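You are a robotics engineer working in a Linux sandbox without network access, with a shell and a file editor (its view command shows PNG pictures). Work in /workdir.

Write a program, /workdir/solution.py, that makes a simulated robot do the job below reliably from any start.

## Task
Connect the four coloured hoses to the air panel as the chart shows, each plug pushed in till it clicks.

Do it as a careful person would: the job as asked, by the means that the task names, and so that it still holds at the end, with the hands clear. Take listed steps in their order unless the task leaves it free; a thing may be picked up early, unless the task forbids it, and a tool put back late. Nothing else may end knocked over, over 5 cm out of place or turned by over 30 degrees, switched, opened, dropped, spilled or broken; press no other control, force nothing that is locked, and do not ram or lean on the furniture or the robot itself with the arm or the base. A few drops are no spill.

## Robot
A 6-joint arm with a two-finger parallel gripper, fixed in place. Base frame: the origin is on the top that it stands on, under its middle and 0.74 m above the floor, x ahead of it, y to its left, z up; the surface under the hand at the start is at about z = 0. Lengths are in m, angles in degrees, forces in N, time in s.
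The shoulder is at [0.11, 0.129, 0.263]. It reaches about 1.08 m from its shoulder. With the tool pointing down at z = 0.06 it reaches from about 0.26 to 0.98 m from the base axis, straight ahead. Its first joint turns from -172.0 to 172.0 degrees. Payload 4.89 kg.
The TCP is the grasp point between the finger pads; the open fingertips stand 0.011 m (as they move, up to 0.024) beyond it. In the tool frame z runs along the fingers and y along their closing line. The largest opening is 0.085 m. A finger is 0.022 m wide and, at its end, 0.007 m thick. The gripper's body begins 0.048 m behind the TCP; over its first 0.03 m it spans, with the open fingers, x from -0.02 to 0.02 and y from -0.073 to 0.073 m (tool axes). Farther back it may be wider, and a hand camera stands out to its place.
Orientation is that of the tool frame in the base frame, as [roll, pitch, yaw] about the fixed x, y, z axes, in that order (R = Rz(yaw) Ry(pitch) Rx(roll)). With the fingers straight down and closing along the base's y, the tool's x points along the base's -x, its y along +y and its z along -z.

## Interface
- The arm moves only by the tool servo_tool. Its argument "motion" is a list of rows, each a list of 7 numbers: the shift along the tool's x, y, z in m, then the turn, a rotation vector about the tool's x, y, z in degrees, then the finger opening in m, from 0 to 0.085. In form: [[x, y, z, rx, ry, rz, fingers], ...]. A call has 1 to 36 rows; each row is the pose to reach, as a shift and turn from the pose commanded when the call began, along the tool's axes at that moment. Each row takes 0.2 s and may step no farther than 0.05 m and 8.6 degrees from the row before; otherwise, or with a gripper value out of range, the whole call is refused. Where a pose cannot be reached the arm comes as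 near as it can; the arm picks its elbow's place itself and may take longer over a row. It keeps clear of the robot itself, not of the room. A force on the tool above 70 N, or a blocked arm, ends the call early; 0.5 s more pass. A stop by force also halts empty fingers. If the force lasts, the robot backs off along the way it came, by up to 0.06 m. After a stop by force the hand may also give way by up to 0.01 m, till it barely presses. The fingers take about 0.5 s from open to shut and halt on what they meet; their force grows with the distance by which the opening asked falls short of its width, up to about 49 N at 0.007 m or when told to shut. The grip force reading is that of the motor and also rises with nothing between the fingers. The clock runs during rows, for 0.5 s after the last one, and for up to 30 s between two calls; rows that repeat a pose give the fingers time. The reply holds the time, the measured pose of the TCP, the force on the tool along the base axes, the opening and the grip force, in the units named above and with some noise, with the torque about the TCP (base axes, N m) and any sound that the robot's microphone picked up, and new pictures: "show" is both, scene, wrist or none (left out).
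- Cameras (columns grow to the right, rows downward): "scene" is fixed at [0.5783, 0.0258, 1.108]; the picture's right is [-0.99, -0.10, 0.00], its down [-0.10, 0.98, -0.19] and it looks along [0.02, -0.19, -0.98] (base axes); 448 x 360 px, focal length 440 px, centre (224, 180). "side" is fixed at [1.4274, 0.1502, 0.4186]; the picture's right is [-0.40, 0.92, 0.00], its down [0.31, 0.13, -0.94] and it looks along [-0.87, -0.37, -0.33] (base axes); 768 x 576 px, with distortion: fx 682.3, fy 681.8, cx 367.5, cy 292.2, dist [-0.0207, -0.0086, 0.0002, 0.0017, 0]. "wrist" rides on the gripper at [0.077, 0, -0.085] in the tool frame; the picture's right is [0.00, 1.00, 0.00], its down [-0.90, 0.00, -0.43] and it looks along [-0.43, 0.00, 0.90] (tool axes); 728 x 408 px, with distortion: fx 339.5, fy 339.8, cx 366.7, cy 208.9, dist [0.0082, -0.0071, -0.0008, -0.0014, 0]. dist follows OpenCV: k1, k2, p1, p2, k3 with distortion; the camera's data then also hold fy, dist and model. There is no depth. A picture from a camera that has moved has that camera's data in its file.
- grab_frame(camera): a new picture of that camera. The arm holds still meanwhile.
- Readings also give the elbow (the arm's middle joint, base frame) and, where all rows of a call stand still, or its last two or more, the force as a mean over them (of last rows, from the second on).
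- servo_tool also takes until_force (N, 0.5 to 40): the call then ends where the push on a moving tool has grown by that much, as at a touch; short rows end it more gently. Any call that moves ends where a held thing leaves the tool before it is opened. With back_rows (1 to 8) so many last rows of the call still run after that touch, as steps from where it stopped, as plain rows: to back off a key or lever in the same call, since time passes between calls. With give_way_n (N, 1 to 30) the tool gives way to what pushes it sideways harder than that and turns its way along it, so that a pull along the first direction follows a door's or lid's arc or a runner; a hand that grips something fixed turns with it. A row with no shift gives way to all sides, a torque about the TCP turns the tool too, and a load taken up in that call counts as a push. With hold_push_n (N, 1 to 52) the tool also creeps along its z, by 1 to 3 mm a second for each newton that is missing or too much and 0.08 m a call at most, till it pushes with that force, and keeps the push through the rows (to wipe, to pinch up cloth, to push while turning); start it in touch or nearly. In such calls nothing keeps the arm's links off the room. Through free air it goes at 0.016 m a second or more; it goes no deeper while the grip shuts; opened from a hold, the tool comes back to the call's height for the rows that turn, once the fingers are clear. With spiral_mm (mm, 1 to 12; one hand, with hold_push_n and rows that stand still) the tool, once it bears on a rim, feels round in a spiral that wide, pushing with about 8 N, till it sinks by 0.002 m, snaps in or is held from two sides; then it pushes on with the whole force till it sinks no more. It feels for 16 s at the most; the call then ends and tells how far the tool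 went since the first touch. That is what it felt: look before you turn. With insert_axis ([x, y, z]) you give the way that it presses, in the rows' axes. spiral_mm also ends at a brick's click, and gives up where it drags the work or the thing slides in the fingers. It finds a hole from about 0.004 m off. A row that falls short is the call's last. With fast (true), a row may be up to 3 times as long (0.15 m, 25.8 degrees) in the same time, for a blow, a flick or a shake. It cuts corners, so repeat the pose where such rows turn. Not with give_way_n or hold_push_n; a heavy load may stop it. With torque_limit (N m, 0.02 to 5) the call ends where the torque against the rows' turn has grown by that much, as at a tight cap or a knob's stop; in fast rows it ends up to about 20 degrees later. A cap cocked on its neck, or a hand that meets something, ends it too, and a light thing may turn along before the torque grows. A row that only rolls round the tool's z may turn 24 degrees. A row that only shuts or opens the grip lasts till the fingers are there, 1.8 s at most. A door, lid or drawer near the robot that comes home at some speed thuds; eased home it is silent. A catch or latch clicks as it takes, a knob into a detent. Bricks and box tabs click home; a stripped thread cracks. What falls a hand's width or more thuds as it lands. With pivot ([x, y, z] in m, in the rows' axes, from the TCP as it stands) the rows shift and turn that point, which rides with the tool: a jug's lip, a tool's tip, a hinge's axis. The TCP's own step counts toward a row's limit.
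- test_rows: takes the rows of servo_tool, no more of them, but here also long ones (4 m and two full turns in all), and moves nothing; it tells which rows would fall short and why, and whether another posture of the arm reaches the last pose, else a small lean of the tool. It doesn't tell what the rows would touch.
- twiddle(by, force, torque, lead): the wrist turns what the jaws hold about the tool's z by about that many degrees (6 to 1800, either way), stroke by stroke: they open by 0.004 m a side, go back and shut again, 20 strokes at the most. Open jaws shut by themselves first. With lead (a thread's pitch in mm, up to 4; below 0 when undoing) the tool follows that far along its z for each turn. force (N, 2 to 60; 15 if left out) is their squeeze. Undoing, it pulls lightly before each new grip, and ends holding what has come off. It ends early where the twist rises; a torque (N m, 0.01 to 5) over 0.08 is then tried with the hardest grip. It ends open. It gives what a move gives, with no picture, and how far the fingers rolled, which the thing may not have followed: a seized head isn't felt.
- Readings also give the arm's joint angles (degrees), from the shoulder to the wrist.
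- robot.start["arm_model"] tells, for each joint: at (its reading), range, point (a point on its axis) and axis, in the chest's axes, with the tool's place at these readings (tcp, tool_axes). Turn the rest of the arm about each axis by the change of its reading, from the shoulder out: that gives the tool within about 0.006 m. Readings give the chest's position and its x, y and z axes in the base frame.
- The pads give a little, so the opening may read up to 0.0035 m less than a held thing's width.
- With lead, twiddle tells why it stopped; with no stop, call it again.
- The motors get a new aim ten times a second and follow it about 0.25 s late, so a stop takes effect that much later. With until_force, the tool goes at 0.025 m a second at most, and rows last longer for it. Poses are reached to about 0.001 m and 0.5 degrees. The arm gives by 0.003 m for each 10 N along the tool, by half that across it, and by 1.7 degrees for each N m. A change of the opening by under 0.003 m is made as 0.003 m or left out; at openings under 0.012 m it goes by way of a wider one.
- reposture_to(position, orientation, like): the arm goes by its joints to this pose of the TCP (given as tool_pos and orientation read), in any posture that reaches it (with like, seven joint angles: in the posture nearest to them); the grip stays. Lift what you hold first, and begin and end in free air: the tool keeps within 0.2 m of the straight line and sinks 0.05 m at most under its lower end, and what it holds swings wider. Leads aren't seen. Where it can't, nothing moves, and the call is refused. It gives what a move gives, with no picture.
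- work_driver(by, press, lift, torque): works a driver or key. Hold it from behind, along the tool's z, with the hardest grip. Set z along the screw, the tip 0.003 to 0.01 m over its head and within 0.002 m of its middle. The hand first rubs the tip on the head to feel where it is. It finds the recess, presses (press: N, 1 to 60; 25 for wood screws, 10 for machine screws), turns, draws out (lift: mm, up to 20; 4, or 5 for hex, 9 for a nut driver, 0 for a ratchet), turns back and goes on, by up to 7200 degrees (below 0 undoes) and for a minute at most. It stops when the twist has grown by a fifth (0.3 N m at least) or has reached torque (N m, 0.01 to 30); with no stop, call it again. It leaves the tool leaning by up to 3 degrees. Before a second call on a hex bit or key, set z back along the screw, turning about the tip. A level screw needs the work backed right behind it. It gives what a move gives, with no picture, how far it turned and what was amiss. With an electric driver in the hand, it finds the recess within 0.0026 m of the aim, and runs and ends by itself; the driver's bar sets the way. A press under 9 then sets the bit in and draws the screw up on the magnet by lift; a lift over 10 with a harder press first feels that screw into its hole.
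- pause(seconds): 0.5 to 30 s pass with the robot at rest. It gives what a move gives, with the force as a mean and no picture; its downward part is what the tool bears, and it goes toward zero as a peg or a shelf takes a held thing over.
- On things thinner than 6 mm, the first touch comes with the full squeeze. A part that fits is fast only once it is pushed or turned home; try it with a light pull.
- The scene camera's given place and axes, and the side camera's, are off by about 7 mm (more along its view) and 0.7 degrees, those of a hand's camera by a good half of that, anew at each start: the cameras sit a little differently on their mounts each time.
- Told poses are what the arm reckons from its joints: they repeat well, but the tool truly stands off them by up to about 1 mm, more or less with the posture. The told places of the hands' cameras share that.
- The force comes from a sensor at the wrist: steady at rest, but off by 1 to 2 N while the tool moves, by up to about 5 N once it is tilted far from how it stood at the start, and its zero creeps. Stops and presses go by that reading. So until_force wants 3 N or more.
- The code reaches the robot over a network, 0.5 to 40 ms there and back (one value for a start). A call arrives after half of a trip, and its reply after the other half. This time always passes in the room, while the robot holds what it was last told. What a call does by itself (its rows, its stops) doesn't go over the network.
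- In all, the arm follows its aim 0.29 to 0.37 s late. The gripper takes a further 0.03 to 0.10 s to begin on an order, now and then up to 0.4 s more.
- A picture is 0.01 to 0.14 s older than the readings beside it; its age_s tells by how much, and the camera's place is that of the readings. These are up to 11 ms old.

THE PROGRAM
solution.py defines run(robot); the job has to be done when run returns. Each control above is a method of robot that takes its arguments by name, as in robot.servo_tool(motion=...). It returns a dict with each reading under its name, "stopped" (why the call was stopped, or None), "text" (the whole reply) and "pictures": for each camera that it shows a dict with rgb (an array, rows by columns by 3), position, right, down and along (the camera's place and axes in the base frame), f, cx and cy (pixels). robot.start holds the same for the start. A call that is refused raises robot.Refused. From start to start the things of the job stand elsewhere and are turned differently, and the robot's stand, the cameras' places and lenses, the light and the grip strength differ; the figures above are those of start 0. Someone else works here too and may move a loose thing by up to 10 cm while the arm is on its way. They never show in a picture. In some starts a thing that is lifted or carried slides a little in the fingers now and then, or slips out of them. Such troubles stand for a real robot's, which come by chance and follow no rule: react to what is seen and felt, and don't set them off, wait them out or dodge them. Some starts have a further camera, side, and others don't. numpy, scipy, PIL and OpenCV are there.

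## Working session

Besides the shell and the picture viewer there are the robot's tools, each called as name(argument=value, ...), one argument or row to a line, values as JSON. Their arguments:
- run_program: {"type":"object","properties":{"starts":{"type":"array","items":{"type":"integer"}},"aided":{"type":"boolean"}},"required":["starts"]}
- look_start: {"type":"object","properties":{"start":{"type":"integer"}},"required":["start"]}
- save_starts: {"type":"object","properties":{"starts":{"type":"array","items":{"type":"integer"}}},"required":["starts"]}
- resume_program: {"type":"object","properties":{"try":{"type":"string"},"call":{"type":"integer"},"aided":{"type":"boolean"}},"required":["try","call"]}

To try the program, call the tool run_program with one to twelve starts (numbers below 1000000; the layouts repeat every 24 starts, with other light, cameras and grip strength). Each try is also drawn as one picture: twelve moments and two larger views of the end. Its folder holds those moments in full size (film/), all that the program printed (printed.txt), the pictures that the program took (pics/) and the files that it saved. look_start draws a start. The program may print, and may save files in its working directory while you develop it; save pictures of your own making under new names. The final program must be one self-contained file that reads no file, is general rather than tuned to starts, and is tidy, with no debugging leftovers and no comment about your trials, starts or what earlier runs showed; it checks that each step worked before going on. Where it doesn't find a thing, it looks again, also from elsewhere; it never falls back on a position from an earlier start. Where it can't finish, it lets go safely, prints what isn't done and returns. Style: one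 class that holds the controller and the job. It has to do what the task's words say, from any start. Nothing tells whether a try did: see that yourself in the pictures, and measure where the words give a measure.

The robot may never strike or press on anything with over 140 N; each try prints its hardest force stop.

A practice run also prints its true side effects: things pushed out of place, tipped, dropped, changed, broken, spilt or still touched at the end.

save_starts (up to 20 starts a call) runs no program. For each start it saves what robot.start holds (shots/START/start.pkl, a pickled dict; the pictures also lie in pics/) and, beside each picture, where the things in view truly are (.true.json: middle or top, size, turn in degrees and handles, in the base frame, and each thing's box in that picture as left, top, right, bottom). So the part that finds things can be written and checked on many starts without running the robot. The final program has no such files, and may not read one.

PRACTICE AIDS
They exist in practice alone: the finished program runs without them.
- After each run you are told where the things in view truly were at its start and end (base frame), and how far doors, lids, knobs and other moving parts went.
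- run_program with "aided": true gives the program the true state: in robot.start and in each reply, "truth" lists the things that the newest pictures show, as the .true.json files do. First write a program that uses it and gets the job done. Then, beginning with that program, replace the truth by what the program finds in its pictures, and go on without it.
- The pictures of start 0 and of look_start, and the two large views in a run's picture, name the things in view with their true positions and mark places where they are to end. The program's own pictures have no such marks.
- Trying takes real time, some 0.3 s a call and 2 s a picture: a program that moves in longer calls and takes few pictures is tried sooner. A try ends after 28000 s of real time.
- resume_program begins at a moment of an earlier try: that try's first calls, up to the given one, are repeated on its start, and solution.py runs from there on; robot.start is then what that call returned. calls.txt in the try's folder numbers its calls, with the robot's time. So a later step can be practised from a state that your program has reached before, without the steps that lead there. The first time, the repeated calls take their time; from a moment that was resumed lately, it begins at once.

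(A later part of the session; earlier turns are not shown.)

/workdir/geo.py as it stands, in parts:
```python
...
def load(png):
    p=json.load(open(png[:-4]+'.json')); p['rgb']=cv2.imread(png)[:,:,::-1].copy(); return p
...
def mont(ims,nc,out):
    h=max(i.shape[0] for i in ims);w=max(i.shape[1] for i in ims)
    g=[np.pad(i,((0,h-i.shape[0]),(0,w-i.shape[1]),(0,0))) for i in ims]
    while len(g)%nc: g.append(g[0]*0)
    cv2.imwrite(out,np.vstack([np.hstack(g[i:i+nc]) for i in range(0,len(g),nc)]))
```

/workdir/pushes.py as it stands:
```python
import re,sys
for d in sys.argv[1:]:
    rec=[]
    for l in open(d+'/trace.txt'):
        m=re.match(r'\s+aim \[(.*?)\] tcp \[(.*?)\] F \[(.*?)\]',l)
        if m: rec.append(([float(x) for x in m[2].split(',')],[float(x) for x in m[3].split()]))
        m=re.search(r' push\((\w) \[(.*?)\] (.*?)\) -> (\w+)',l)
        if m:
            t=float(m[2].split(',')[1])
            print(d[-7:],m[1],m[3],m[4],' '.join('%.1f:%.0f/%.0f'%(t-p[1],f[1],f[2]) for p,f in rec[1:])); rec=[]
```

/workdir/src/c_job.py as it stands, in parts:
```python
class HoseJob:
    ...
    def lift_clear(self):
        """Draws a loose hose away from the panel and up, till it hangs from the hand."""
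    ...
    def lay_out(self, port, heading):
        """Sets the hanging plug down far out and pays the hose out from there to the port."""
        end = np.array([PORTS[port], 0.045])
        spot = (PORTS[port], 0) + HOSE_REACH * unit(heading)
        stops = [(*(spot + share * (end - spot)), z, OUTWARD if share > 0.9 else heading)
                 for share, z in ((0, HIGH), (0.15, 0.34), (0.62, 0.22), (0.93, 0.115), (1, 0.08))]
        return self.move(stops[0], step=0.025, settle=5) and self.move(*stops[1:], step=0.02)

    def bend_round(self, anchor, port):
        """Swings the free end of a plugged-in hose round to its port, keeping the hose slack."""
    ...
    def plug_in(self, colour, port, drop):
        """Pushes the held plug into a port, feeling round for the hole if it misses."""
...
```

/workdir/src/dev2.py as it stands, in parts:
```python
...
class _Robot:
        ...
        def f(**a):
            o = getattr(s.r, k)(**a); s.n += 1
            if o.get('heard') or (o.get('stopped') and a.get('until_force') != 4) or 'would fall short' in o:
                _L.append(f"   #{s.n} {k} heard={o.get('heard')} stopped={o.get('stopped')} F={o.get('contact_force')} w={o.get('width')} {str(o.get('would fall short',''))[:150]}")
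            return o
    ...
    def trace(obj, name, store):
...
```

```bash
cd /workdir; cat > tr.sh <<'E'
# compact trace
grep -v '^      aim' runs/$1/trace.txt | grep -v -E 'close_boot|pinch\(|lift_clear.*True|lay_out.*True|plug_in.*True|bend_round.*True|push\(|snap' | sed -E 's/ w=[0-9.]+ tcp=.*//; s/colour=//; s/place=//; s/heading=/h/; s/opening=/o/' | cut -c1-${2:-170}
E
sh tr.sh 013_start3; echo; sh tr.sh 013_start6 | head -70
```

```text
t=6 #0-5 find_panel() -> True
t=8 #5-7 study_chart() -> True
t=24 #7-19 measure_panel() -> True
t=33 #19-26 survey(0) -> dict
     red: [101.5, 3.5]@10/0.67/room -7.0 [416.5, 2.0]@170/0.65/room 24.2
     yellow: [268.0, 281.0]@180/0.68/room 25.0 [-47.0, 294.5]@0/0.68/room 25.0
     green: [50.5, 285.5]@190/0.77/room -0.6 [-242.0, 186.5]@20/0.74/room 24.1
     blue: [-339.5, 48.5]@0/0.67/room 26.5 [-26.0, 29.0]@180/0.65/room -13.4
t=33 #26-26 plug_grips(red) -> ()
t=33 #26-28 plug_grips(yellow) -> ({yellow [-56.0, 294.5, 7.0] h0.0 o30.0 room=25.0},{colour=yellow place=[277.0, 281.0, 7.0] heading=180.0 opening=30.0 room=25.0})
   #29 test_rows heard=None stopped=None F=None w=None row 4 (row 4: the arm would meet the robot's body; short by 0.031 m and 1.0 degrees; no clear posture reaches the l
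t=33 #28-29 plug_grips(green) -> ()
t=33 #29-30 plug_grips(blue) -> ({blue [-348.5, 48.5, 7.0] h0.0 o30.0 room=26.5})
   #31 test_rows heard=None stopped=None F=None w=None row 3 (row 3: joint 3 at its end (1 is at the shoulder); short by 0.029 m and 7.0 degrees; another posture of the a
t=33 #30-32 choose_stretch(red) -> {red [379.0, 11.0, 3.0] h155.0 o23.0 room=22.9 tether=287.7 tail=36.9}
t=45 #32-36 take_hose({red [379.0, 11.0, 3.0] h155.0 o23.0 room=22.9 tether=287.7 tail=36.9}) -> False
t=45 #32-36 free_hose({red [379.0, 11.0, 3.0] h155.0 o23.0 room=22.9 tether=287.7 tail=36.9}) -> False
t=46 #36-37 let_go() -> None
t=54 #37-43 survey(0) -> dict
     red: [101.5, 5.0]@0/0.68/room -14.5 [416.5, 2.0]@170/0.65/room 24.2
     yellow: [-48.5, 293.0]@0/0.69/room 26.0 [266.5, 279.5]@180/0.67/room 26.5
     green: [50.5, 284.0]@190/0.76/room -0.4 [-242.0, 186.5]@20/0.71/room 24.1
     blue: [-339.5, 47.0]@0/0.69/room 26.5 [-26.0, 26.0]@170/0.67/room -13.3
t=54 #43-43 plug_grips(red) -> ()
t=54 #43-45 plug_grips(yellow) -> ({yellow [-57.5, 293.0, 7.0] h0.0 o30.0 room=26.0},{colour=yellow place=[275.5, 279.5, 7.0] heading=180.0 opening=30.0 room=26.5})
   #46 test_rows heard=None stopped=None F=None w=None row 4 (row 4: the arm would meet the robot's body; short by 0.059 m and 3.0 degrees; no clear posture reaches the l
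t=54 #45-46 plug_grips(green) -> ()
t=54 #46-47 plug_grips(blue) -> ({blue [-348.5, 47.0, 7.0] h0.0 o30.0 room=26.5})
t=54 #47-48 choose_stretch(red) -> {red [354.3, 24.6, 3.0] h155.8 o23.0 room=24.8 tether=260.1 tail=64.3}
t=68 #48-54 take_hose({red [354.3, 24.6, 3.0] h155.8 o23.0 room=24.8 tether=260.1 tail=64.3}) -> True
t=86 #55-59 let_go() -> None
t=86 #48-59 free_hose({red [354.3, 24.6, 3.0] h155.8 o23.0 room=24.8 tether=260.1 tail=64.3}) -> True
t=94 #59-66 survey(0) -> dict
     red: [281.5, 183.5]@180/0.68/room 26.5 [92.5, 29.0]@70/0.66/room -5.8
     yellow: [266.5, 279.5]@180/0.67/room 26.5 [-48.5, 293.0]@0/0.67/room 26.0
     green: [50.5, 284.0]@190/0.77/room -0.4 [-242.0, 186.5]@20/0.72/room 24.1
     blue: [-339.5, 47.0]@0/0.66/room 26.5 [-26.0, 26.0]@170/0.65/room -13.3
t=94 #66-67 plug_grips(red) -> ({red [290.5, 183.5, 7.0] h180.0 o30.0 room=26.5})
t=94 #67-69 plug_grips(yellow) -> ({yellow [-57.5, 293.0, 7.0] h0.0 o30.0 room=26.0},{colour=yellow place=[275.5, 279.5, 7.0] heading=180.0 opening=30.0 room=26.5})
   #70 test_rows heard=None stopped=None F=None w=None row 4 (row 4: the arm would meet the robot's body; short by 0.055 m and 2.0 degrees; no clear posture reaches the l
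t=94 #69-70 plug_grips(green) -> ()
t=94 #70-71 plug_grips(blue) -> ({blue [-348.5, 47.0, 7.0] h0.0 o30.0 room=26.5})
   #72 test_rows heard=None stopped=None F=None w=None row 5 (row 5: the arm would meet the robot's body; short by 0.006 m and 0.0 degrees; no clear posture reaches the l
   #73 test_rows heard=None stopped=None F=None w=None row 5 (row 5: the arm would meet the robot's body; short by 0.006 m and 0.0 degrees; no clear posture reaches the l
t=94 #71-74 choose_stretch(green) -> {green [-232.5, 189.6, 3.0] h197.9 o23.0 room=25.1 tether=9.0 tail=9.0}
t=108 #74-80 take_hose({green [-232.5, 189.6, 3.0] h197.9 o23.0 room=25.1 tether=9.0 tail=9.0}) -> True
t=121 #81-85 let_go() -> None
t=121 #74-85 free_hose({green [-232.5, 189.6, 3.0] h197.9 o23.0 room=25.1 tether=9.0 tail=9.0}) -> True
t=130 #85-91 survey(0) -> dict
     red: [283.0, 183.5]@180/0.69/room 25.0 [92.5, 27.5]@70/0.68/room -7.2
     yellow: [268.0, 279.5]@180/0.68/room 25.0 [-47.0, 293.0]@0/0.68/room 25.0
     green: [-134.0, 176.0]@350/0.71/room 25.1 [56.5, 296.0]@240/0.71/room 21.6
     blue: [-338.0, 47.0]@0/0.66/room 25.0 [-24.5, 27.5]@180/0.65/room -13.1
t=130 #91-92 plug_grips(red) -> ({red [292.0, 183.5, 7.0] h180.0 o30.0 room=25.0})
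t=130 #92-94 plug_grips(yellow) -> ({yellow [-56.0, 293.0, 7.0] h0.0 o30.0 room=25.0},{colour=yellow place=[277.0, 279.5, 7.0] heading=180.0 opening=30.0 room=25.0})
t=130 #94-96 plug_grips(green) -> ({green [61.0, 303.8, 7.0] h240.0 o30.0 room=21.6},{colour=green place=[-142.9, 177.6, 7.0] heading=-10.0 opening=30.0 room=25.1})
t=130 #96-97 plug_grips(blue) -> ({blue [-347.0, 47.0, 7.0] h0.0 o30.0 room=25.0})
t=143 #97-103 take_plug({blue [-347.0, 47.0, 7.0] h0.0 o30.0 room=25.0}) -> 18.8
t=143 #103-103 plan_landing(blue) -> (1,80.0)
t=150 #104-108 let_go() -> None
origin [549.8, -309.3, 0.0] yaw -0.01 mount [ 2.1  3.4  0.4 -2.9  0.7  0.8]

t=6 #0-5 find_panel() -> True
t=8 #5-7 study_chart() -> True
t=23 #7-19 measure_panel() -> True
t=31 #19-26 survey(0) -> dict
     red: [119.5, 77.0]@350/0.71/room 24.2 [433.0, 39.5]@170/0.69/room 24.9
     yellow: [371.5, 192.5]@180/0.72/room 26.5 [58.0, 182.0]@0/0.67/room 25.0
     green: [-284.0, 210.5]@340/0.73/room 24.1 [4.0, 95.0]@160/0.68/room 24.7
     blue: [-428.0, -50.5]@10/0.69/room 25.4 [-117.5, 6.5]@200/0.56/room -3.5
t=31 #26-27 plug_grips(red) -> ({red [110.6, 78.6, 7.0] h-10.0 o30.0 room=24.2})
t=31 #27-28 plug_grips(yellow) -> ({yellow [49.0, 182.0, 7.0] h0.0 o30.0 room=25.0})
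   #29 test_rows heard=None stopped=None F=None w=None row 5 (row 5: the arm would meet the robot's body; short by 0.065 m and 3.0 degrees; no clear posture reaches the l
t=31 #28-30 plug_grips(green) -> ({green [12.5, 91.9, 7.0] h160.0 o30.0 room=24.7})
t=31 #30-31 plug_grips(blue) -> ({blue [-436.9, -52.1, 7.0] h10.0 o30.0 room=25.4})
t=42 #31-35 take_plug({blue [-436.9, -52.1, 7.0] h10.0 o30.0 room=25.4}) -> None
t=42 #31-35 connect({blue [-436.9, -52.1, 7.0] h10.0 o30.0 room=25.4}) -> False
t=43 #35-36 let_go() -> None
t=50 #36-42 survey(0) -> dict
     red: [119.5, 77.0]@350/0.70/room 24.2 [431.5, 39.5]@170/0.68/room 26.3
     yellow: [371.5, 192.5]@180/0.72/room 26.5 [58.0, 182.0]@0/0.68/room 25.0
     green: [-284.0, 210.5]@340/0.73/room 24.1 [4.0, 95.0]@160/0.68/room 24.7
     blue: [-428.0, -47.5]@10/0.67/room 25.4 [-117.5, 6.5]@200/0.59/room -3.5
t=50 #42-43 plug_grips(red) -> ({red [110.6, 78.6, 7.0] h-10.0 o30.0 room=24.2})
t=50 #43-44 plug_grips(yellow) -> ({yellow [49.0, 182.0, 7.0] h0.0 o30.0 room=25.0})
   #45 test_rows heard=None stopped=None F=None w=None row 5 (row 5: the arm would meet the robot's body; short by 0.065 m and 3.0 degrees; no clear posture reaches the l
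t=50 #44-46 plug_grips(green) -> ({green [12.5, 91.9, 7.0] h160.0 o30.0 room=24.7})
t=50 #46-47 plug_grips(blue) -> ({blue [-436.9, -49.1, 7.0] h10.0 o30.0 room=25.4})
t=60 #47-51 take_plug({blue [-436.9, -49.1, 7.0] h10.0 o30.0 room=25.4}) -> None
t=60 #47-51 connect({blue [-436.9, -49.1, 7.0] h10.0 o30.0 room=25.4}) -> False
t=62 #51-52 let_go() -> None
t=69 #52-58 survey(0) -> dict
     red: [119.5, 77.0]@350/0.70/room 24.2 [433.0, 38.0]@170/0.69/room 25.1
     yellow: [371.5, 192.5]@180/0.72/room 26.5 [58.0, 182.0]@0/0.69/room 25.0
     green: [-284.0, 210.5]@340/0.74/room 24.1 [4.0, 95.0]@160/0.68/room 24.7
     blue: [-428.0, -47.5]@10/0.68/room 25.4 [-117.5, 8.0]@200/0.57/room -3.0
t=69 #58-59 plug_grips(red) -> ({red [110.6, 78.6, 7.0] h-10.0 o30.0 room=24.2})
t=69 #59-60 plug_grips(yellow) -> ({yellow [49.0, 182.0, 7.0] h0.0 o30.0 room=25.0})
   #61 test_rows heard=None stopped=None F=None w=None row 5 (row 5: the arm would meet the robot's body; short by 0.065 m and 3.0 degrees; no clear posture reaches the l
t=69 #60-62 plug_grips(green) -> ({green [12.5, 91.9, 7.0] h160.0 o30.0 room=24.7})
t=69 #62-62 plug_grips(blue) -> ()
t=69 #62-63 choose_stretch(blue) -> {blue [-404.7, -41.6, 3.0] h24.2 o23.0 room=11.2 tether=22.8 tail=22.8}
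t=79 #63-67 take_hose({blue [-404.7, -41.6, 3.0] h24.2 o23.0 room=11.2 tether=22.8 tail=22.8}) -> False
t=79 #63-67 free_hose({blue [-404.7, -41.6, 3.0] h24.2 o23.0 room=11.2 tether=22.8 tail=22.8}) -> False
t=81 #67-68 let_go() -> None
t=88 #68-74 survey(0) -> dict
     red: [433.0, 38.0]@170/0.70/room 25.1 [119.5, 75.5]@350/0.69/room 23.7
     yellow: [371.5, 192.5]@180/0.73/room 26.5 [58.0, 182.0]@0/0.68/room 25.0
     green: [-284.0, 210.5]@340/0.73/room 24.1 [2.5, 93.5]@150/0.68/room 24.2
     blue: [-428.0, -47.5]@10/0.68/room 25.4 [-117.5, 8.0]@200/0.57/room -3.0
t=88 #74-75 plug_grips(red) -> ({red [110.6, 77.1, 7.0] h-10.0 o30.0 room=23.7})
t=88 #75-76 plug_grips(yellow) -> ({yellow [49.0, 182.0, 7.0] h0.0 o30.0 room=25.0})
   #77 test_rows heard=None stopped=None F=None w=None row 5 (row 5: the arm would meet the robot's body; short by 0.065 m and 3.0 degrees; no clear posture reaches the l
t=88 #76-78 plug_grips(green) -> ({green [10.3, 89.0, 7.0] h150.0 o30.0 room=24.2})
t=88 #78-78 plug_grips(blue) -> ()
t=88 #78-79 choose_stretch(blue) -> {blue [-381.2, -26.2, 3.0] h40.0 o23.0 room=22.4 tether=269.6 tail=53.7}
t=98 #79-83 take_hose({blue [-381.2, -26.2, 3.0] h40.0 o23.0 room=22.4 tether=269.6 tail=53.7}) -> False
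t=98 #79-83 free_hose({blue [-381.2, -26.2, 3.0] h40.0 o23.0 room=22.4 tether=269.6 tail=53.7}) -> False
t=100 #83-84 let_go() -> None
t=106 #84-90 survey(0) -> dict
     red: [119.5, 77.0]@350/0.70/room 24.2 [433.0, 39.5]@170/0.70/room 24.9
     yellow: [371.5, 192.5]@180/0.73/room 26.5 [58.0, 182.0]@0/0.68/room 25.0
     green: [-284.0, 210.5]@340/0.74/room 24.1 [2.5, 93.5]@150/0.66/room 24.2
     blue: [-428.0, -49.0]@10/0.69/room 25.6
t=106 #90-91 plug_grips(red) -> ({red [110.6, 78.6, 7.0] h-10.0 o30.0 room=24.2})
t=106 #91-92 plug_grips(yellow) -> ({yellow [49.0, 182.0, 7.0] h0.0 o30.0 room=25.0})
   #93 test_rows heard=None stopped=None F=None w=None row 5 (row 5: the arm would meet the robot's body; short by 0.067 m and 3.0 degrees; no clear posture reaches the l
t=106 #92-94 plug_grips(green) -> ({green [10.3, 89.0, 7.0] h150.0 o30.0 room=24.2})
t=106 #94-94 plug_grips(blue) -> ()
t=106 #94-95 choose_stretch(blue) -> {blue [-359.6, -12.1, 3.0] h24.1 o23.0 room=9.8 tether=244.6 tail=76.0}
t=117 #95-99 take_hose({blue [-359.6, -12.1, 3.0] h24.1 o23.0 room=9.8 tether=244.6 tail=76.0}) -> False
t=117 #95-99 free_hose({blue [-359.6, -12.1, 3.0] h24.1 o23.0 room=9.8 tether=244.6 tail=76.0}) -> False
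```

View /workdir/runs/013_start6/film.png

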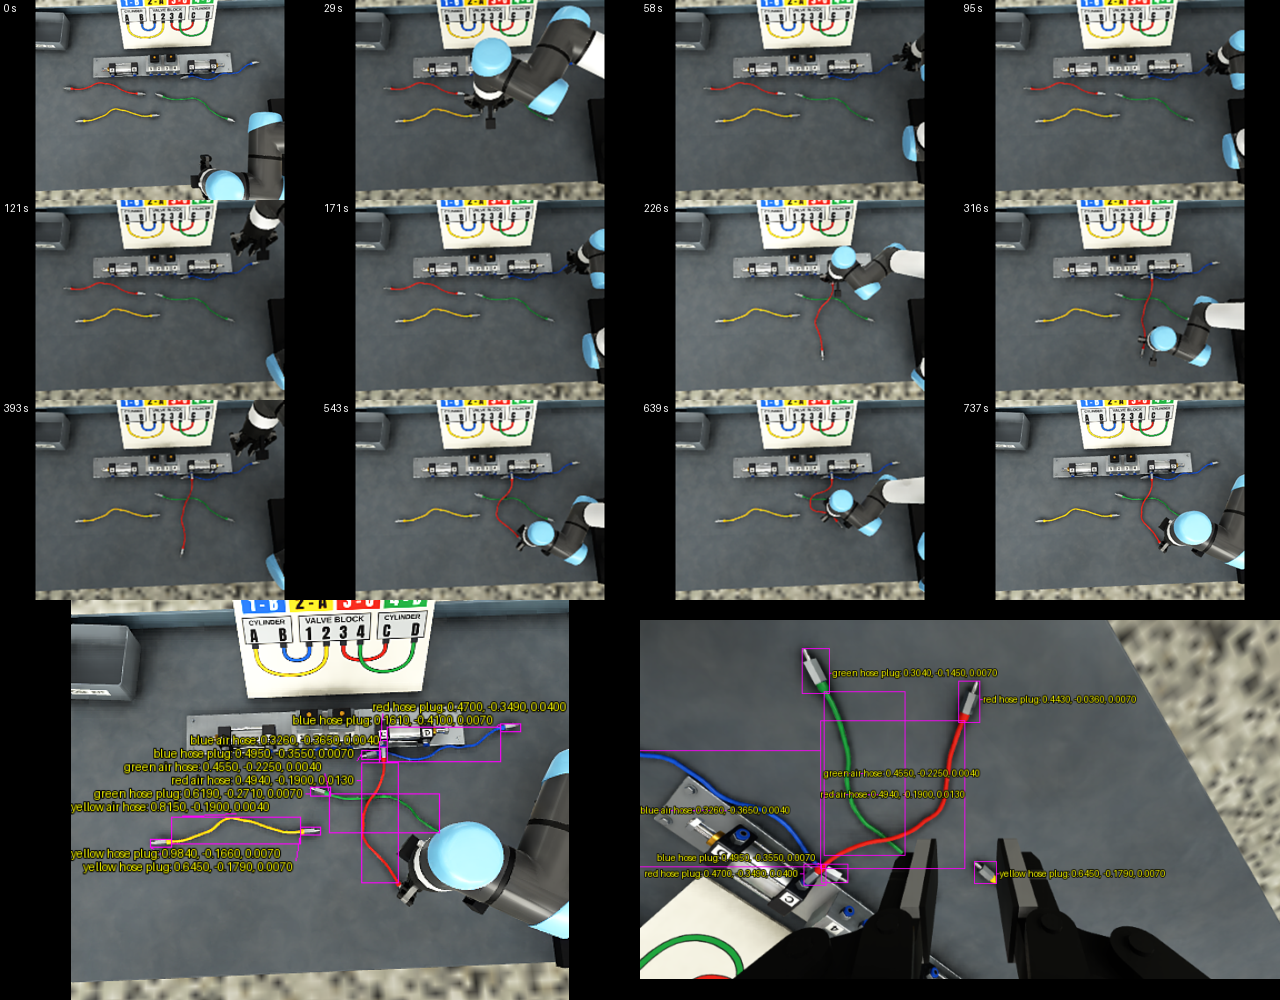

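```bash
cd /workdir; for s in 6 3 10 20; do echo == $s; grep -E 'pinch\(' runs/013_start$s/trace.txt | sed -E 's/colour=//; s/place=//; s/heading=/h/; s/opening=/o/; s/ room=[^}]*//' | cut -c1-140 | head -22; done; grep -n -E '^ *(3[1-6]|10[3-8])\b' runs/013_start6/calls.txt | cut -c1-300; head -c 600 runs/013_start3/calls.txt
```

```text
== 6
t=42 #33-35 pinch({blue [-433.9, -52.3, 7.0] h13.0 o30.0}) -> None w=0.0305 tcp=[-450.4, -40.8, 37.0]
t=60 #49-51 pinch({blue [-435.1, -49.6, 7.0] h10.0 o30.0}) -> None w=0.0305 tcp=[-452.3, -38.1, 37.1]
t=79 #65-67 pinch({blue [-404.5, -43.1, 3.0] h24.8 o23.0}) -> None w=0.0232 tcp=[-421.0, -32.0, 36.4]
t=98 #81-83 pinch({blue [-380.0, -27.4, 3.0] h39.9 o23.0}) -> None w=0.0232 tcp=[-395.1, -17.7, 29.3]
t=117 #97-99 pinch({blue [-359.1, -12.8, 3.0] h26.2 o23.0}) -> None w=0.0232 tcp=[-373.4, -2.4, 29.5]
t=135 #113-115 pinch({blue [-413.1, -46.5, 3.0] h16.4 o23.0}) -> None w=0.0232 tcp=[-430.2, -34.8, 37.8]
t=155 #129-131 pinch({blue [-357.8, -11.7, 3.0] h24.0 o23.0}) -> None w=0.0232 tcp=[-372.2, -1.3, 29.3]
t=174 #146-148 pinch({blue [-382.2, -30.2, 3.0] h38.1 o23.0}) -> None w=0.0232 tcp=[-397.2, -20.6, 29.2]
t=196 #162-166 pinch({red [112.0, 75.1, 7.0] h-4.0 o30.0}) -> -0.5 w=0.016 tcp=[112.2, 75.6, 25.6]
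t=260 #200-202 pinch({red [-70.6, 344.5, 7.0] h253.0 o30.0}) -> None w=0.03 tcp=[-87.6, 356.6, 37.1]
t=282 #215-217 pinch({red [-70.9, 344.3, 7.0] h253.0 o30.0}) -> None w=0.03 tcp=[-87.4, 356.2, 37.1]
t=319 #244-246 pinch({red [-83.1, 299.2, 3.0] h78.9 o23.0}) -> None w=0.0232 tcp=[-97.5, 309.4, 29.6]
t=353 #273-275 pinch({red [-84.3, 244.2, 3.0] h94.4 o23.0}) -> None w=0.0232 tcp=[-98.4, 254.3, 29.3]
t=372 #289-291 pinch({red [-78.1, 221.0, 3.0] h102.3 o23.0}) -> None w=0.0232 tcp=[-93.1, 230.9, 29.3]
t=389 #304-306 pinch({red [-81.3, 184.5, 3.0] h70.8 o23.0}) -> None w=0.0232 tcp=[-95.8, 194.6, 29.7]
t=407 #319-321 pinch({red [-85.6, 158.5, 3.0] h80.2 o23.0}) -> None w=0.0232 tcp=[-100.3, 168.7, 29.4]
t=428 #335-339 pinch({red [-91.5, 131.8, 3.0] h70.2 o15.0}) -> 0.1 w=0.0 tcp=[-91.3, 132.4, 26.1]
t=448 #354-356 pinch({red [-57.9, 235.9, 3.0] h108.9 o23.0}) -> None w=0.0227 tcp=[-72.2, 245.7, 28.7]
t=469 #370-374 pinch({red [-46.1, 211.4, 3.0] h115.0 o23.0}) -> -0.2 w=0.0047 tcp=[-47.0, 211.0, 25.2]
t=518 #407-411 pinch({red [-187.5, 259.6, 3.0] h136.5 o23.0}) -> -0.1 w=0.0045 tcp=[-187.5, 259.2, 25.1]
t=566 #444-448 pinch({red [-124.7, 261.0, 3.0] h132.3 o23.0}) -> -0.2 w=0.0045 tcp=[-125.0, 261.2, 25.4]
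t=596 #465-469 pinch({red [-42.3, 210.5, 3.0] h130.5 o23.0}) -> -0.2 w=0.0047 tcp=[-42.2, 210.5, 25.6]
== 3
t=45 #34-36 pinch({red [378.9, 10.7, 3.0] h153.8 o23.0}) -> None w=0.0229 tcp=[375.5, 12.3, 71.3]
t=68 #50-54 pinch({red [354.2, 23.4, 3.0] h154.9 o23.0}) -> 0.1 w=0.0047 tcp=[353.9, 23.5, 26.0]
t=108 #76-80 pinch({green [-229.6, 189.4, 3.0] h199.5 o23.0}) -> -0.0 w=0.0115 tcp=[-229.9, 189.0, 25.8]
t=143 #99-103 pinch({blue [-346.3, 48.1, 7.0] h-3.0 o30.0}) -> -0.5 w=0.0161 tcp=[-346.3, 48.6, 25.3]
== 10
t=43 #34-38 pinch({red [125.2, 43.3, 3.0] h161.9 o15.0}) -> -0.0 w=0.0115 tcp=[126.2, 43.4, 25.9]
t=76 #57-61 pinch({red [118.6, 158.7, 3.0] h156.7 o23.0}) -> -0.5 w=0.0115 tcp=[118.4, 158.6, 25.6]
t=106 #81-85 pinch({red [159.7, 179.9, 3.0] h156.7 o23.0}) -> -0.2 w=0.0115 tcp=[159.3, 179.6, 25.0]
t=138 #105-109 pinch({red [160.7, 239.2, 3.0] h155.4 o23.0}) -> -0.3 w=0.0115 tcp=[160.8, 239.0, 25.8]
t=168 #129-133 pinch({red [119.2, 201.6, 3.0] h155.3 o23.0}) -> -0.1 w=0.0115 tcp=[119.1, 201.1, 25.6]
t=199 #153-157 pinch({blue [-16.8, 126.7, 7.0] h203.0 o30.0}) -> -0.8 w=0.016 tcp=[-16.5, 127.5, 25.4]
t=268 #194-198 pinch({blue [85.5, 341.8, 7.0] h243.0 o30.0}) -> -0.7 w=0.016 tcp=[85.2, 341.9, 25.4]
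t=323 #232-236 pinch({red [305.4, 28.0, 7.0] h127.0 o30.0}) -> -0.6 w=0.016 tcp=[305.5, 27.6, 25.5]
t=412 #287-291 pinch({red [-78.3, 341.9, 7.0] h257.0 o30.0}) -> -0.8 w=0.016 tcp=[-78.4, 342.0, 25.4]
t=467 #322-326 pinch({yellow [346.8, 141.3, 7.0] h194.0 o30.0}) -> -0.7 w=0.016 tcp=[347.1, 141.0, 25.2]
t=570 #392-396 pinch({yellow [69.4, 343.9, 7.0] h260.0 o30.0}) -> -0.8 w=0.016 tcp=[69.3, 343.7, 25.2]
t=647 #445-449 pinch({green [56.0, 161.5, 7.0] h173.0 o23.0}) -> -0.4 w=0.016 tcp=[56.3, 161.7, 25.7]
t=714 #480-484 pinch({green [-175.2, 342.4, 7.0] h263.0 o30.0}) -> -0.8 w=0.016 tcp=[-175.8, 342.4, 24.2]
== 20
t=45 #33-37 pinch({blue [-36.1, 46.3, 7.0] h167.0 o23.0}) -> -0.1 w=0.016 tcp=[-36.1, 46.2, 25.9]
t=117 #71-75 pinch({blue [112.9, 337.9, 7.0] h253.0 o30.0}) -> -0.8 w=0.016 tcp=[113.5, 337.5, 25.2]
t=173 #108-112 pinch({green [-91.2, 139.9, 7.0] h167.0 o30.0}) -> -0.6 w=0.016 tcp=[-90.8, 139.7, 25.3]
t=240 #147-149 pinch({green [-144.8, 333.1, 7.0] h257.0 o30.0}) -> None w=0.0301 tcp=[-156.6, 340.2, 36.9]
t=263 #162-164 pinch({green [-144.4, 333.4, 7.0] h257.0 o30.0}) -> None w=0.0301 tcp=[-156.1, 340.9, 36.8]
t=285 #177-179 pinch({green [-148.9, 310.1, 3.0] h77.7 o23.0}) -> None w=0.0232 tcp=[-165.3, 321.8, 37.2]
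t=305 #192-194 pinch({green [-158.7, 283.1, 3.0] h65.3 o23.0}) -> None w=0.0232 tcp=[-173.2, 293.1, 29.1]
t=325 #207-209 pinch({green [-171.1, 257.9, 3.0] h62.1 o23.0}) -> None w=0.0232 tcp=[-185.7, 268.1, 29.0]
t=346 #222-224 pinch({green [-185.2, 236.8, 3.0] h226.9 o23.0}) -> None w=0.0232 tcp=[-200.2, 247.1, 28.8]
t=368 #237-239 pinch({green [-203.9, 217.9, 3.0] h49.0 o23.0}) -> None w=0.0232 tcp=[-218.6, 228.1, 28.9]
t=388 #252-254 pinch({green [-218.7, 196.4, 3.0] h58.4 o23.0}) -> None w=0.0232 tcp=[-233.1, 206.5, 28.8]
t=407 #266-268 pinch({green [-227.9, 173.1, 3.0] h75.8 o23.0}) -> None w=0.0232 tcp=[-241.9, 183.1, 28.9]
t=427 #281-283 pinch({green [-229.6, 153.7, 3.0] h94.4 o23.0}) -> None w=0.0232 tcp=[-244.4, 162.9, 29.2]
t=446 #296-298 pinch({green [-170.2, 260.1, 3.0] h61.9 o23.0}) -> None w=0.0232 tcp=[-184.2, 270.1, 29.2]
t=466 #310-312 pinch({green [-185.2, 236.9, 3.0] h227.3 o23.0}) -> None w=0.0232 tcp=[-199.9, 247.1, 28.8]
t=488 #325-327 pinch({green [-204.3, 218.3, 3.0] h47.8 o23.0}) -> None w=0.0232 tcp=[-219.2, 228.4, 28.9]
t=508 #340-342 pinch({green [-219.1, 196.8, 3.0] h57.9 o23.0}) -> None w=0.0232 tcp=[-233.2, 207.5, 28.7]
t=528 #355-357 pinch({green [-158.1, 282.6, 3.0] h65.6 o23.0}) -> None w=0.0232 tcp=[-172.5, 292.4, 29.0]
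t=547 #370-372 pinch({green [-148.3, 308.4, 3.0] h77.9 o23.0}) -> None w=0.0232 tcp=[-165.4, 320.2, 37.5]
t=567 #385-387 pinch({green [-229.0, 172.2, 3.0] h78.1 o23.0}) -> None w=0.0232 tcp=[-244.4, 181.8, 29.1]
t=587 #400-402 pinch({green [-231.2, 152.8, 3.0] h95.1 o23.0}) -> None w=0.0232 tcp=[-245.7, 162.8, 29.1]
t=610 #414-418 pinch({yellow [-30.0, 256.2, 7.0] h-16.0 o30.0}) -> -0.8 w=0.016 tcp=[-30.3, 256.2, 24.9]
31:31 33.3 s test_rows
32:32 38.9 s servo_tool
33:33 38.9 s grab_frame
34:34 40.2 s servo_tool
35:35 41.5 s servo_tool
36:36 42.9 s servo_tool
103:103 123.5 s servo_tool
104:104 123.5 s grab_frame
105:105 125.5 s servo_tool
106:106 125.5 s grab_frame
107:107 127.3 s test_rows
108:108 127.3 s test_rows
1 0.1 s grab_frame
2 1.3 s servo_tool
3 2.5 s test_rows
4 6.0 s servo_tool
5 6.0 s grab_frame
6 7.6 s servo_tool
7 7.7 s grab_frame
8 10.0 s servo_tool
9 10.1 s grab_frame
10 12.3 s servo_tool
11 12.3 s grab_frame
12 15.5 s servo_tool
13 15.5 s grab_frame
14 18.0 s servo_tool
15 18.0 s grab_frame
16 20.4 s servo_tool
17 20.5 s grab_frame
18 23.7 s servo_tool
19 23.7 s grab_frame
20 25.5 s servo_tool
21 27.8 s servo_tool
22 27.8 s grab_frame
23 30.3 s servo_tool
24 30.4 s grab_frame
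25 32.8 s servo_tool
26 32.9 s grab_frame
27 35.1 s test_rows
28 35.1 s test_rows
29 35.2 s test_rows
30 35.2 s t
```

```bash
cd /workdir; python3 - <<'P'
import pickle,numpy as np
for s,ns in ((6,(33,49,65,200,215,244,335,370)),(20,(147,162,177))):
    pics,o,y,m=pickle.load(open(f'runs/013_start{s}/log.pkl','rb'))
    print(s,o,y)
    for n,p,r,_ in pics:
        if n in ns: print(n,np.round((np.array(p)-o)*1000,1),p,r)
P
grep -E '#(3[1-6]|19[0-9]|20[0-3])[ -]' runs/013_start6/trace.txt | cut -c1-260
```

```text
6 [ 6.00131675e-01 -3.58511214e-01  1.81525174e-04] 0.06404221572803671
33 [-461.3  -35.    68.1] [0.1388, -0.3935, 0.0683] [-179.9, -0.2, 10.1]
49 [-461.8  -31.5   68. ] [0.1383, -0.39, 0.0682] [180.0, -0.2, 10.1]
65 [-429.3  -25.5   67.7] [0.1708, -0.384, 0.0679] [179.9, -0.1, 24.6]
200 [-96.4 362.1  69. ] [0.5037, 0.0036, 0.0692] [-179.8, 0.1, -109.9]
215 [-95.4 361.9  68.5] [0.5047, 0.0034, 0.0687] [-179.9, -0.1, -109.8]
244 [-109.   309.6   68.5] [0.4911, -0.0489, 0.0687] [179.6, -0.1, 79.3]
335 [-118.7  150.6   69.2] [0.4814, -0.2079, 0.0694] [-179.9, -0.1, 70.9]
370 [-70.4 228.2  68.6] [0.5297, -0.1303, 0.0688] [179.8, 0.1, 114.1]
20 [ 0.59984056 -0.35982595  0.0007331 ] -0.07324566784902672
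147 [-164.2  345.2   69.4] [0.4356, -0.0146, 0.0701] [180.0, 0.1, -100.3]
162 [-163.1  345.2   68.7] [0.4367, -0.0146, 0.0694] [-179.9, 0.0, -100.1]
177 [-176.4  325.    68.2] [0.4234, -0.0348, 0.0689] [180.0, 0.0, 78.5]
t=39 #33-33 close_boot(view blue [-428.0, -50.5, 7.0] 10.0 15.0) -> {neck=[-425.1, -50.3, 7.0] score=0.9 heading=13.0} w=0.03 tcp=[-461.4, -34.5, 68.1]
t=42 #33-35 pinch({colour=blue place=[-433.9, -52.3, 7.0] heading=13.0 opening=30.0 room=23.8}) -> None w=0.0305 tcp=[-450.4, -40.8, 37.0]
t=42 #31-35 take_plug({colour=blue place=[-436.9, -52.1, 7.0] heading=10.0 opening=30.0 room=25.4}) -> None w=0.0305 tcp=[-450.4, -40.8, 37.0]
t=42 #31-35 connect({colour=blue place=[-436.9, -52.1, 7.0] heading=10.0 opening=30.0 room=25.4}) -> False w=0.0305 tcp=[-450.4, -40.8, 37.0]
t=43 #35-36 let_go() -> None w=0.0305 tcp=[-450.3, -40.1, 170.5]
t=50 #36-42 survey(0) -> dict w=0.0305 tcp=[214.2, 73.8, 419.5]
t=250 #194-195 plug_grips(red) -> ({colour=red place=[-70.9, 345.0, 7.0] heading=250.0 opening=30.0 room=24.0}) w=0.03 tcp=[214.1, 74.9, 418.2]
t=250 #195-196 plug_grips(yellow) -> ({colour=yellow place=[49.0, 182.0, 7.0] heading=0.0 opening=30.0 room=25.0}) w=0.03 tcp=[214.1, 74.9, 418.2]
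   #197 test_rows heard=None stopped=None F=None w=None row 5 (row 5: the arm would meet the robot's body; short by 0.065 m and 3.0 degrees; no clear posture reaches the last pose from here; it does with th
t=250 #196-198 plug_grips(green) -> ({colour=green place=[12.5, 91.9, 7.0] heading=160.0 opening=30.0 room=24.7}) w=0.03 tcp=[214.1, 74.9, 418.2]
t=250 #198-198 plug_grips(blue) -> () w=0.03 tcp=[214.1, 74.9, 418.2]
t=258 #200-200 close_boot(view red [-74.0, 336.5, 7.0] 250.0 15.0) -> {neck=[-73.2, 335.9, 7.0] score=0.9 heading=253.0} w=0.03 tcp=[-96.0, 362.2, 69.0]
t=260 #200-202 pinch({colour=red place=[-70.6, 344.5, 7.0] heading=253.0 opening=30.0 room=24.7}) -> None w=0.03 tcp=[-87.6, 356.6, 37.1]
t=260 #198-202 take_plug({colour=red place=[-70.9, 345.0, 7.0] heading=250.0 opening=30.0 room=24.0}) -> None w=0.03 tcp=[-87.6, 356.6, 37.1]
t=260 #198-202 connect({colour=red place=[-70.9, 345.0, 7.0] heading=250.0 opening=30.0 room=24.0}) -> False w=0.03 tcp=[-87.6, 356.6, 37.1]
t=262 #202-203 let_go() -> None w=0.03 tcp=[-87.5, 356.9, 170.5]
t=272 #203-209 survey(0) -> dict w=0.03 tcp=[213.5, 74.0, 419.5]
```

```bash
cd /workdir; sh tr.sh 013_start10 150 | grep -E 'red|setback' | head -32; sh tr.sh 013_start20 | grep -E 'red' | head -5;  sh tr.sh 013_start0 | grep -E 'free_hose|press_home|inspect'; python3 pushes.py runs/013_start15 runs/013_start10; ls runs/013_start20/pics | head -20 | tr '\n' ' '
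```

```text
     red: [109.0, 47.0]@350/0.67/room -9.5 [403.0, -64.0]@160/0.66/room 24.7 [286.0, -56.5]@0/0.56/room -13.6
t=31 #26-26 plug_grips(red) -> ()
t=31 #31-32 choose_stretch(red) -> {red [120.2, 45.3, 3.0] h161.0 o15.0 room=2.4 tether=3.0 tail=3.0}
t=43 #32-38 take_hose({red [120.2, 45.3, 3.0] h161.0 o15.0 room=2.4 tether=3.0 tail=3.0}) -> True
t=56 #32-43 free_hose({red [120.2, 45.3, 3.0] h161.0 o15.0 room=2.4 tether=3.0 tail=3.0}) -> True
     red: [104.5, 167.0]@330/0.71/room -5.7 [337.0, -52.0]@130/0.69/room -5.2
t=64 #49-49 plug_grips(red) -> ()
t=64 #54-55 choose_stretch(red) -> {red [113.5, 161.3, 3.0] h154.6 o23.0 room=14.3 tether=325.2 tail=0.0}
t=76 #55-61 take_hose({red [113.5, 161.3, 3.0] h154.6 o23.0 room=14.3 tether=325.2 tail=0.0}) -> True
t=87 #55-66 free_hose({red [113.5, 161.3, 3.0] h154.6 o23.0 room=14.3 tether=325.2 tail=0.0}) -> True
     red: [145.0, 188.0]@330/0.71/room 24.8 [337.0, -52.0]@130/0.68/room -5.2
t=94 #72-73 plug_grips(red) -> ()
t=94 #78-79 choose_stretch(red) -> {red [153.8, 182.2, 3.0] h158.7 o23.0 room=24.3 tether=4.2 tail=4.2}
t=106 #79-85 take_hose({red [153.8, 182.2, 3.0] h158.7 o23.0 room=24.3 tether=4.2 tail=4.2}) -> True
t=118 #79-90 free_hose({red [153.8, 182.2, 3.0] h158.7 o23.0 room=24.3 tether=4.2 tail=4.2}) -> True
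     red: [148.0, 246.5]@330/0.68/room 24.0 [334.0, -2.5]@110/0.67/room -9.6
t=125 #96-97 plug_grips(red) -> ()
t=125 #102-103 choose_stretch(red) -> {red [157.9, 239.9, 3.0] h159.6 o23.0 room=24.6 tether=3.0 tail=3.0}
t=138 #103-109 take_hose({red [157.9, 239.9, 3.0] h159.6 o23.0 room=24.6 tether=3.0 tail=3.0}) -> True
t=148 #103-114 free_hose({red [157.9, 239.9, 3.0] h159.6 o23.0 room=24.6 tether=3.0 tail=3.0}) -> True
     red: [334.0, -4.0]@120/0.68/room -9.1 [106.0, 206.0]@340/0.66/room 22.5
t=156 #120-121 plug_grips(red) -> ()
t=156 #126-127 choose_stretch(red) -> {red [116.3, 203.0, 3.0] h152.9 o23.0 room=24.0 tether=3.0 tail=3.0}
t=168 #127-133 take_hose({red [116.3, 203.0, 3.0] h152.9 o23.0 room=24.0 tether=3.0 tail=3.0}) -> True
t=179 #127-138 free_hose({red [116.3, 203.0, 3.0] h152.9 o23.0 room=24.0 tether=3.0 tail=3.0}) -> True
     red: [67.0, 246.5]@330/0.68/room 24.0 [301.0, 35.0]@130/0.68/room 10.6
t=186 #144-146 plug_grips(red) -> ({red [306.8, 28.1, 7.0] h130.0 o30.0 room=10.6})
     red: [67.0, 246.5]@330/0.68/room 3.7 [301.0, 35.0]@130/0.67/room 10.6
t=254 #186-188 plug_grips(red) -> ({red [306.8, 28.1, 7.0] h130.0 o30.0 room=10.6})
     red: [301.0, 35.0]@130/0.68/room 10.6 [68.5, 246.5]@330/0.68/room 24.2
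t=310 #225-227 plug_grips(red) -> ({red [306.8, 28.1, 7.0] h130.0 o30.0 room=10.6})
t=323 #230-236 take_plug({red [306.8, 28.1, 7.0] h130.0 o30.0 room=10.6}) -> 19.1
     red: [277.0, -1.0]@170/0.68/room -13.8 [-33.5, 3.5]@10/0.65/room -24.1 [113.5, -7.0]@180/0.56/room -30.5
t=32 #26-26 plug_grips(red) -> ()
t=32 #31-31 choose_stretch(red) -> None
     red: [-36.5, 8.0]@350/0.69/room -25.9 [277.0, 2.0]@180/0.68/room -13.0 [136.0, -8.5]@10/0.59/room -18.8
t=103 #65-65 plug_grips(red) -> ()
t=64 #36-47 free_hose({blue [-353.9, 61.1, 3.0] h176.4 o23.0 room=20.7 tether=12.0 tail=12.0}) -> True
t=133 #84-87 inspect(green D) -> 3.6
t=148 #87-100 press_home(D 3.6) -> None
t=150 #100-102 inspect(green D) -> -0.2
t=204 #137-139 inspect(green 4) -> 0.2
t=271 #175-177 inspect(red C) -> 0.2
t=327 #211-213 inspect(red 3) -> 0.2
t=397 #249-252 inspect(blue 1) -> 0.6
t=453 #285-287 inspect(blue B) -> 4.1
t=470 #287-300 press_home(B 4.1) -> None
t=471 #300-302 inspect(blue B) -> -0.2
t=534 #335-337 inspect(yellow 2) -> 1.4
t=592 #369-371 inspect(yellow A) -> 0.6
t=594 #371-373 inspect(yellow A) -> 0.2
t=596 #373-376 inspect(blue B) -> 0.2
t=598 #376-378 inspect(blue 1) -> 1.0
t=600 #378-381 inspect(yellow 2) -> 1.4
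t=602 #381-384 inspect(red 3) -> -0.2
t=603 #384-386 inspect(green 4) -> 1.0
t=604 #386-388 inspect(red C) -> 0.6
t=606 #388-390 inspect(green D) -> 0.6
start15 D 27.0 True 3.0:6/1 3.5:9/2 4.7:11/2 6.8:11/3 7.0:15/1 7.8:21/2 8.7:22/3 8.8:27/4 9.5:31/4
start15 D 55.0 True 0.3:12/3 0.5:17/1 0.3:23/2 0.5:27/-0 1.0:32/-0 2.4:33/-1 6.3:28/-4
start15 4 27.0 True 2.8:6/1 3.6:8/2 5.8:6/-0 7.0:12/0 7.5:14/1 8.3:17/1 11.6:16/2
start15 C 27.0 True 2.0:8/1 3.1:10/2 3.6:14/3 6.4:12/1 6.9:16/2 7.0:20/4 7.6:24/4 7.8:29/5 10.5:27/3 13.0:26/2
start15 3 27.0 True 2.7:5/1 3.4:10/2 4.2:13/0 7.0:10/-0 7.2:16/1 7.9:20/3 8.0:24/4 9.1:26/2 9.2:32/3
start15 3 55.0 True -0.1:13/3 -0.1:18/1 0.0:23/2 -0.1:29/1 0.5:32/-0 1.3:36/-1 4.5:31/-4
start15 1 27.0 True 2.9:6/0 3.6:9/1 5.6:8/-1 6.7:11/0 7.2:15/1 7.8:19/0 8.2:24/1 9.2:26/2 9.3:32/2
start15 1 55.0 True 0.0:12/2 0.1:18/3 0.1:24/2 0.4:28/1 3.1:26/-1 5.0:28/-2
start15 B 27.0 True 2.4:6/1 2.9:12/3 3.7:15/3 6.7:12/5 6.7:16/6 7.3:22/7 7.8:26/8 8.3:29/8
start15 B 55.0 True 0.3:11/3 0.2:16/3 0.3:22/3 0.3:27/2 0.7:31/0 1.9:32/0 3.9:31/-1 6.7:29/-3
start15 2 27.0 True 2.4:5/1 3.1:10/1 4.8:9/1 6.1:11/1 7.0:17/3 7.2:21/3 8.9:23/3 8.9:27/4 9.2:32/4
start15 2 55.0 True 0.0:12/0 0.0:18/1 0.0:23/1 0.4:28/1 1.7:32/1 1.8:34/-0 5.7:30/-4
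start15 A 27.0 True 2.3:4/1 2.8:8/2 3.9:11/2 6.6:10/4 7.1:14/4 7.7:17/5 8.2:20/5 11.3:19/4
start10 1 27.0 True 3.1:0/0 4.2:5/-2 5.5:7/-1 7.6:7/-4 8.1:9/-3 9.1:13/-4 9.6:16/-5 11.5:15/-7 13.5:14/-9
start10 B 27.0 True 3.3:3/-1 4.0:5/-1 5.3:8/-0 7.4:7/-3 8.2:10/-4 8.7:13/-4 9.5:17/-5 11.8:16/-8 13.9:16/-9
start10 C 27.0 True 3.3:3/0 4.0:6/-1 4.5:9/-1 5.2:12/-0 7.5:12/0 8.1:17/-2 8.6:20/-2 9.6:24/-1 9.8:28/-3
start10 C 55.0 True -0.7:14/1 -0.8:22/2 -0.6:25/1 0.4:30/1 1.4:32/1 5.1:26/-3
start10 3 27.0 True 2.9:2/0 4.1:7/-1 4.6:9/-0 7.0:7/-3 7.4:11/-5 8.0:15/-4 8.4:19/-4 8.9:22/-6 12.7:19/-9
start10 2 27.0 True 3.1:2/1 3.9:4/-0 4.3:9/0 5.2:13/1 7.8:11/-2 7.9:16/-1 8.5:19/-1 8.6:25/-3 10.4:26/-1 10.5:30/-4
start10 2 55.0 True 0.2:11/2 0.2:17/0 0.2:21/1 0.3:26/1 1.0:31/-1 2.0:32/-1 4.6:30/-3
start10 A 27.0 True 2.9:2/1 3.4:6/1 4.4:9/0 7.1:8/-1 7.4:13/-2 8.0:16/-1 8.1:19/-3 8.9:21/-2 8.9:26/-2
start10 A 55.0 True -0.2:10/-1 -0.2:17/0 -0.2:20/0 -0.1:25/0 0.2:30/1 1.9:30/0 1.9:33/1 2.1:40/2 2.2:43/-0 6.0:39/-3
start10 D 27.0 True 3.6:1/-1 4.4:5/1 6.4:5/-1 7.0:8/0 7.8:12/1 8.7:16/2 10.7:16/1 12.3:17/-2
start10 4 27.0 True 2.9:1/0 4.2:5/-1 6.2:5/-1 7.0:8/1 8.1:11/-1 8.7:16/-2 10.7:16/-5 12.5:15/-4
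000_scene.json 000_scene.png 000_side.json 000_side.png 000_wrist.json 000_wrist.png 001_scene.json 001_scene.png 006_wrist.json 006_wrist.png 008_wrist.json 008_wrist.png 010_wrist.json 010_wrist.png 013_wrist.json 013_wrist.png 015_wrist.json 015_wrist.png 018_wrist.json 018_wrist.png 
```

```bash
cd /workdir; grep test_rows runs/013_start10/trace.txt | sed -n '6,8p' | cut -c1-250; python3 - <<'P'
import cv2,glob
from geo import mont
ims=[cv2.imread(f) for f in ['runs/013_start20/pics/010_wrist.png','runs/013_start20/pics/013_wrist.png']]
fs=sorted(glob.glob('runs/013_start20/pics/*wrist.png'))
print([f[-13:-10] for f in fs[:14]])
ims=[cv2.imread(f) for f in (fs[3],fs[4],fs[6],fs[11])]
mont(ims,2,'v/a.png')
P
```

```text
   #100 test_rows heard=None stopped=None F=None w=None row 5 (row 5: the arm would meet the robot's body; short by 0.067 m and 3.0 degrees; no clear posture reaches the last pose from here; it does with th
   #121 test_rows heard=None stopped=None F=None w=None row 7, 8, 9, 10 (row 7: joint 6 at its end (1 is at the shoulder); short by 0.012 m and 71.0 degrees; another posture of the arm reaches the last pose
   #124 test_rows heard=None stopped=None F=None w=None row 5 (row 5: the arm would meet the robot's body; short by 0.067 m and 3.0 degrees; no clear posture reaches the last pose from here; it does with th
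['000', '006', '008', '010', '013', '015', '018', '020', '023', '026', '029', '031', '039', '053']
```

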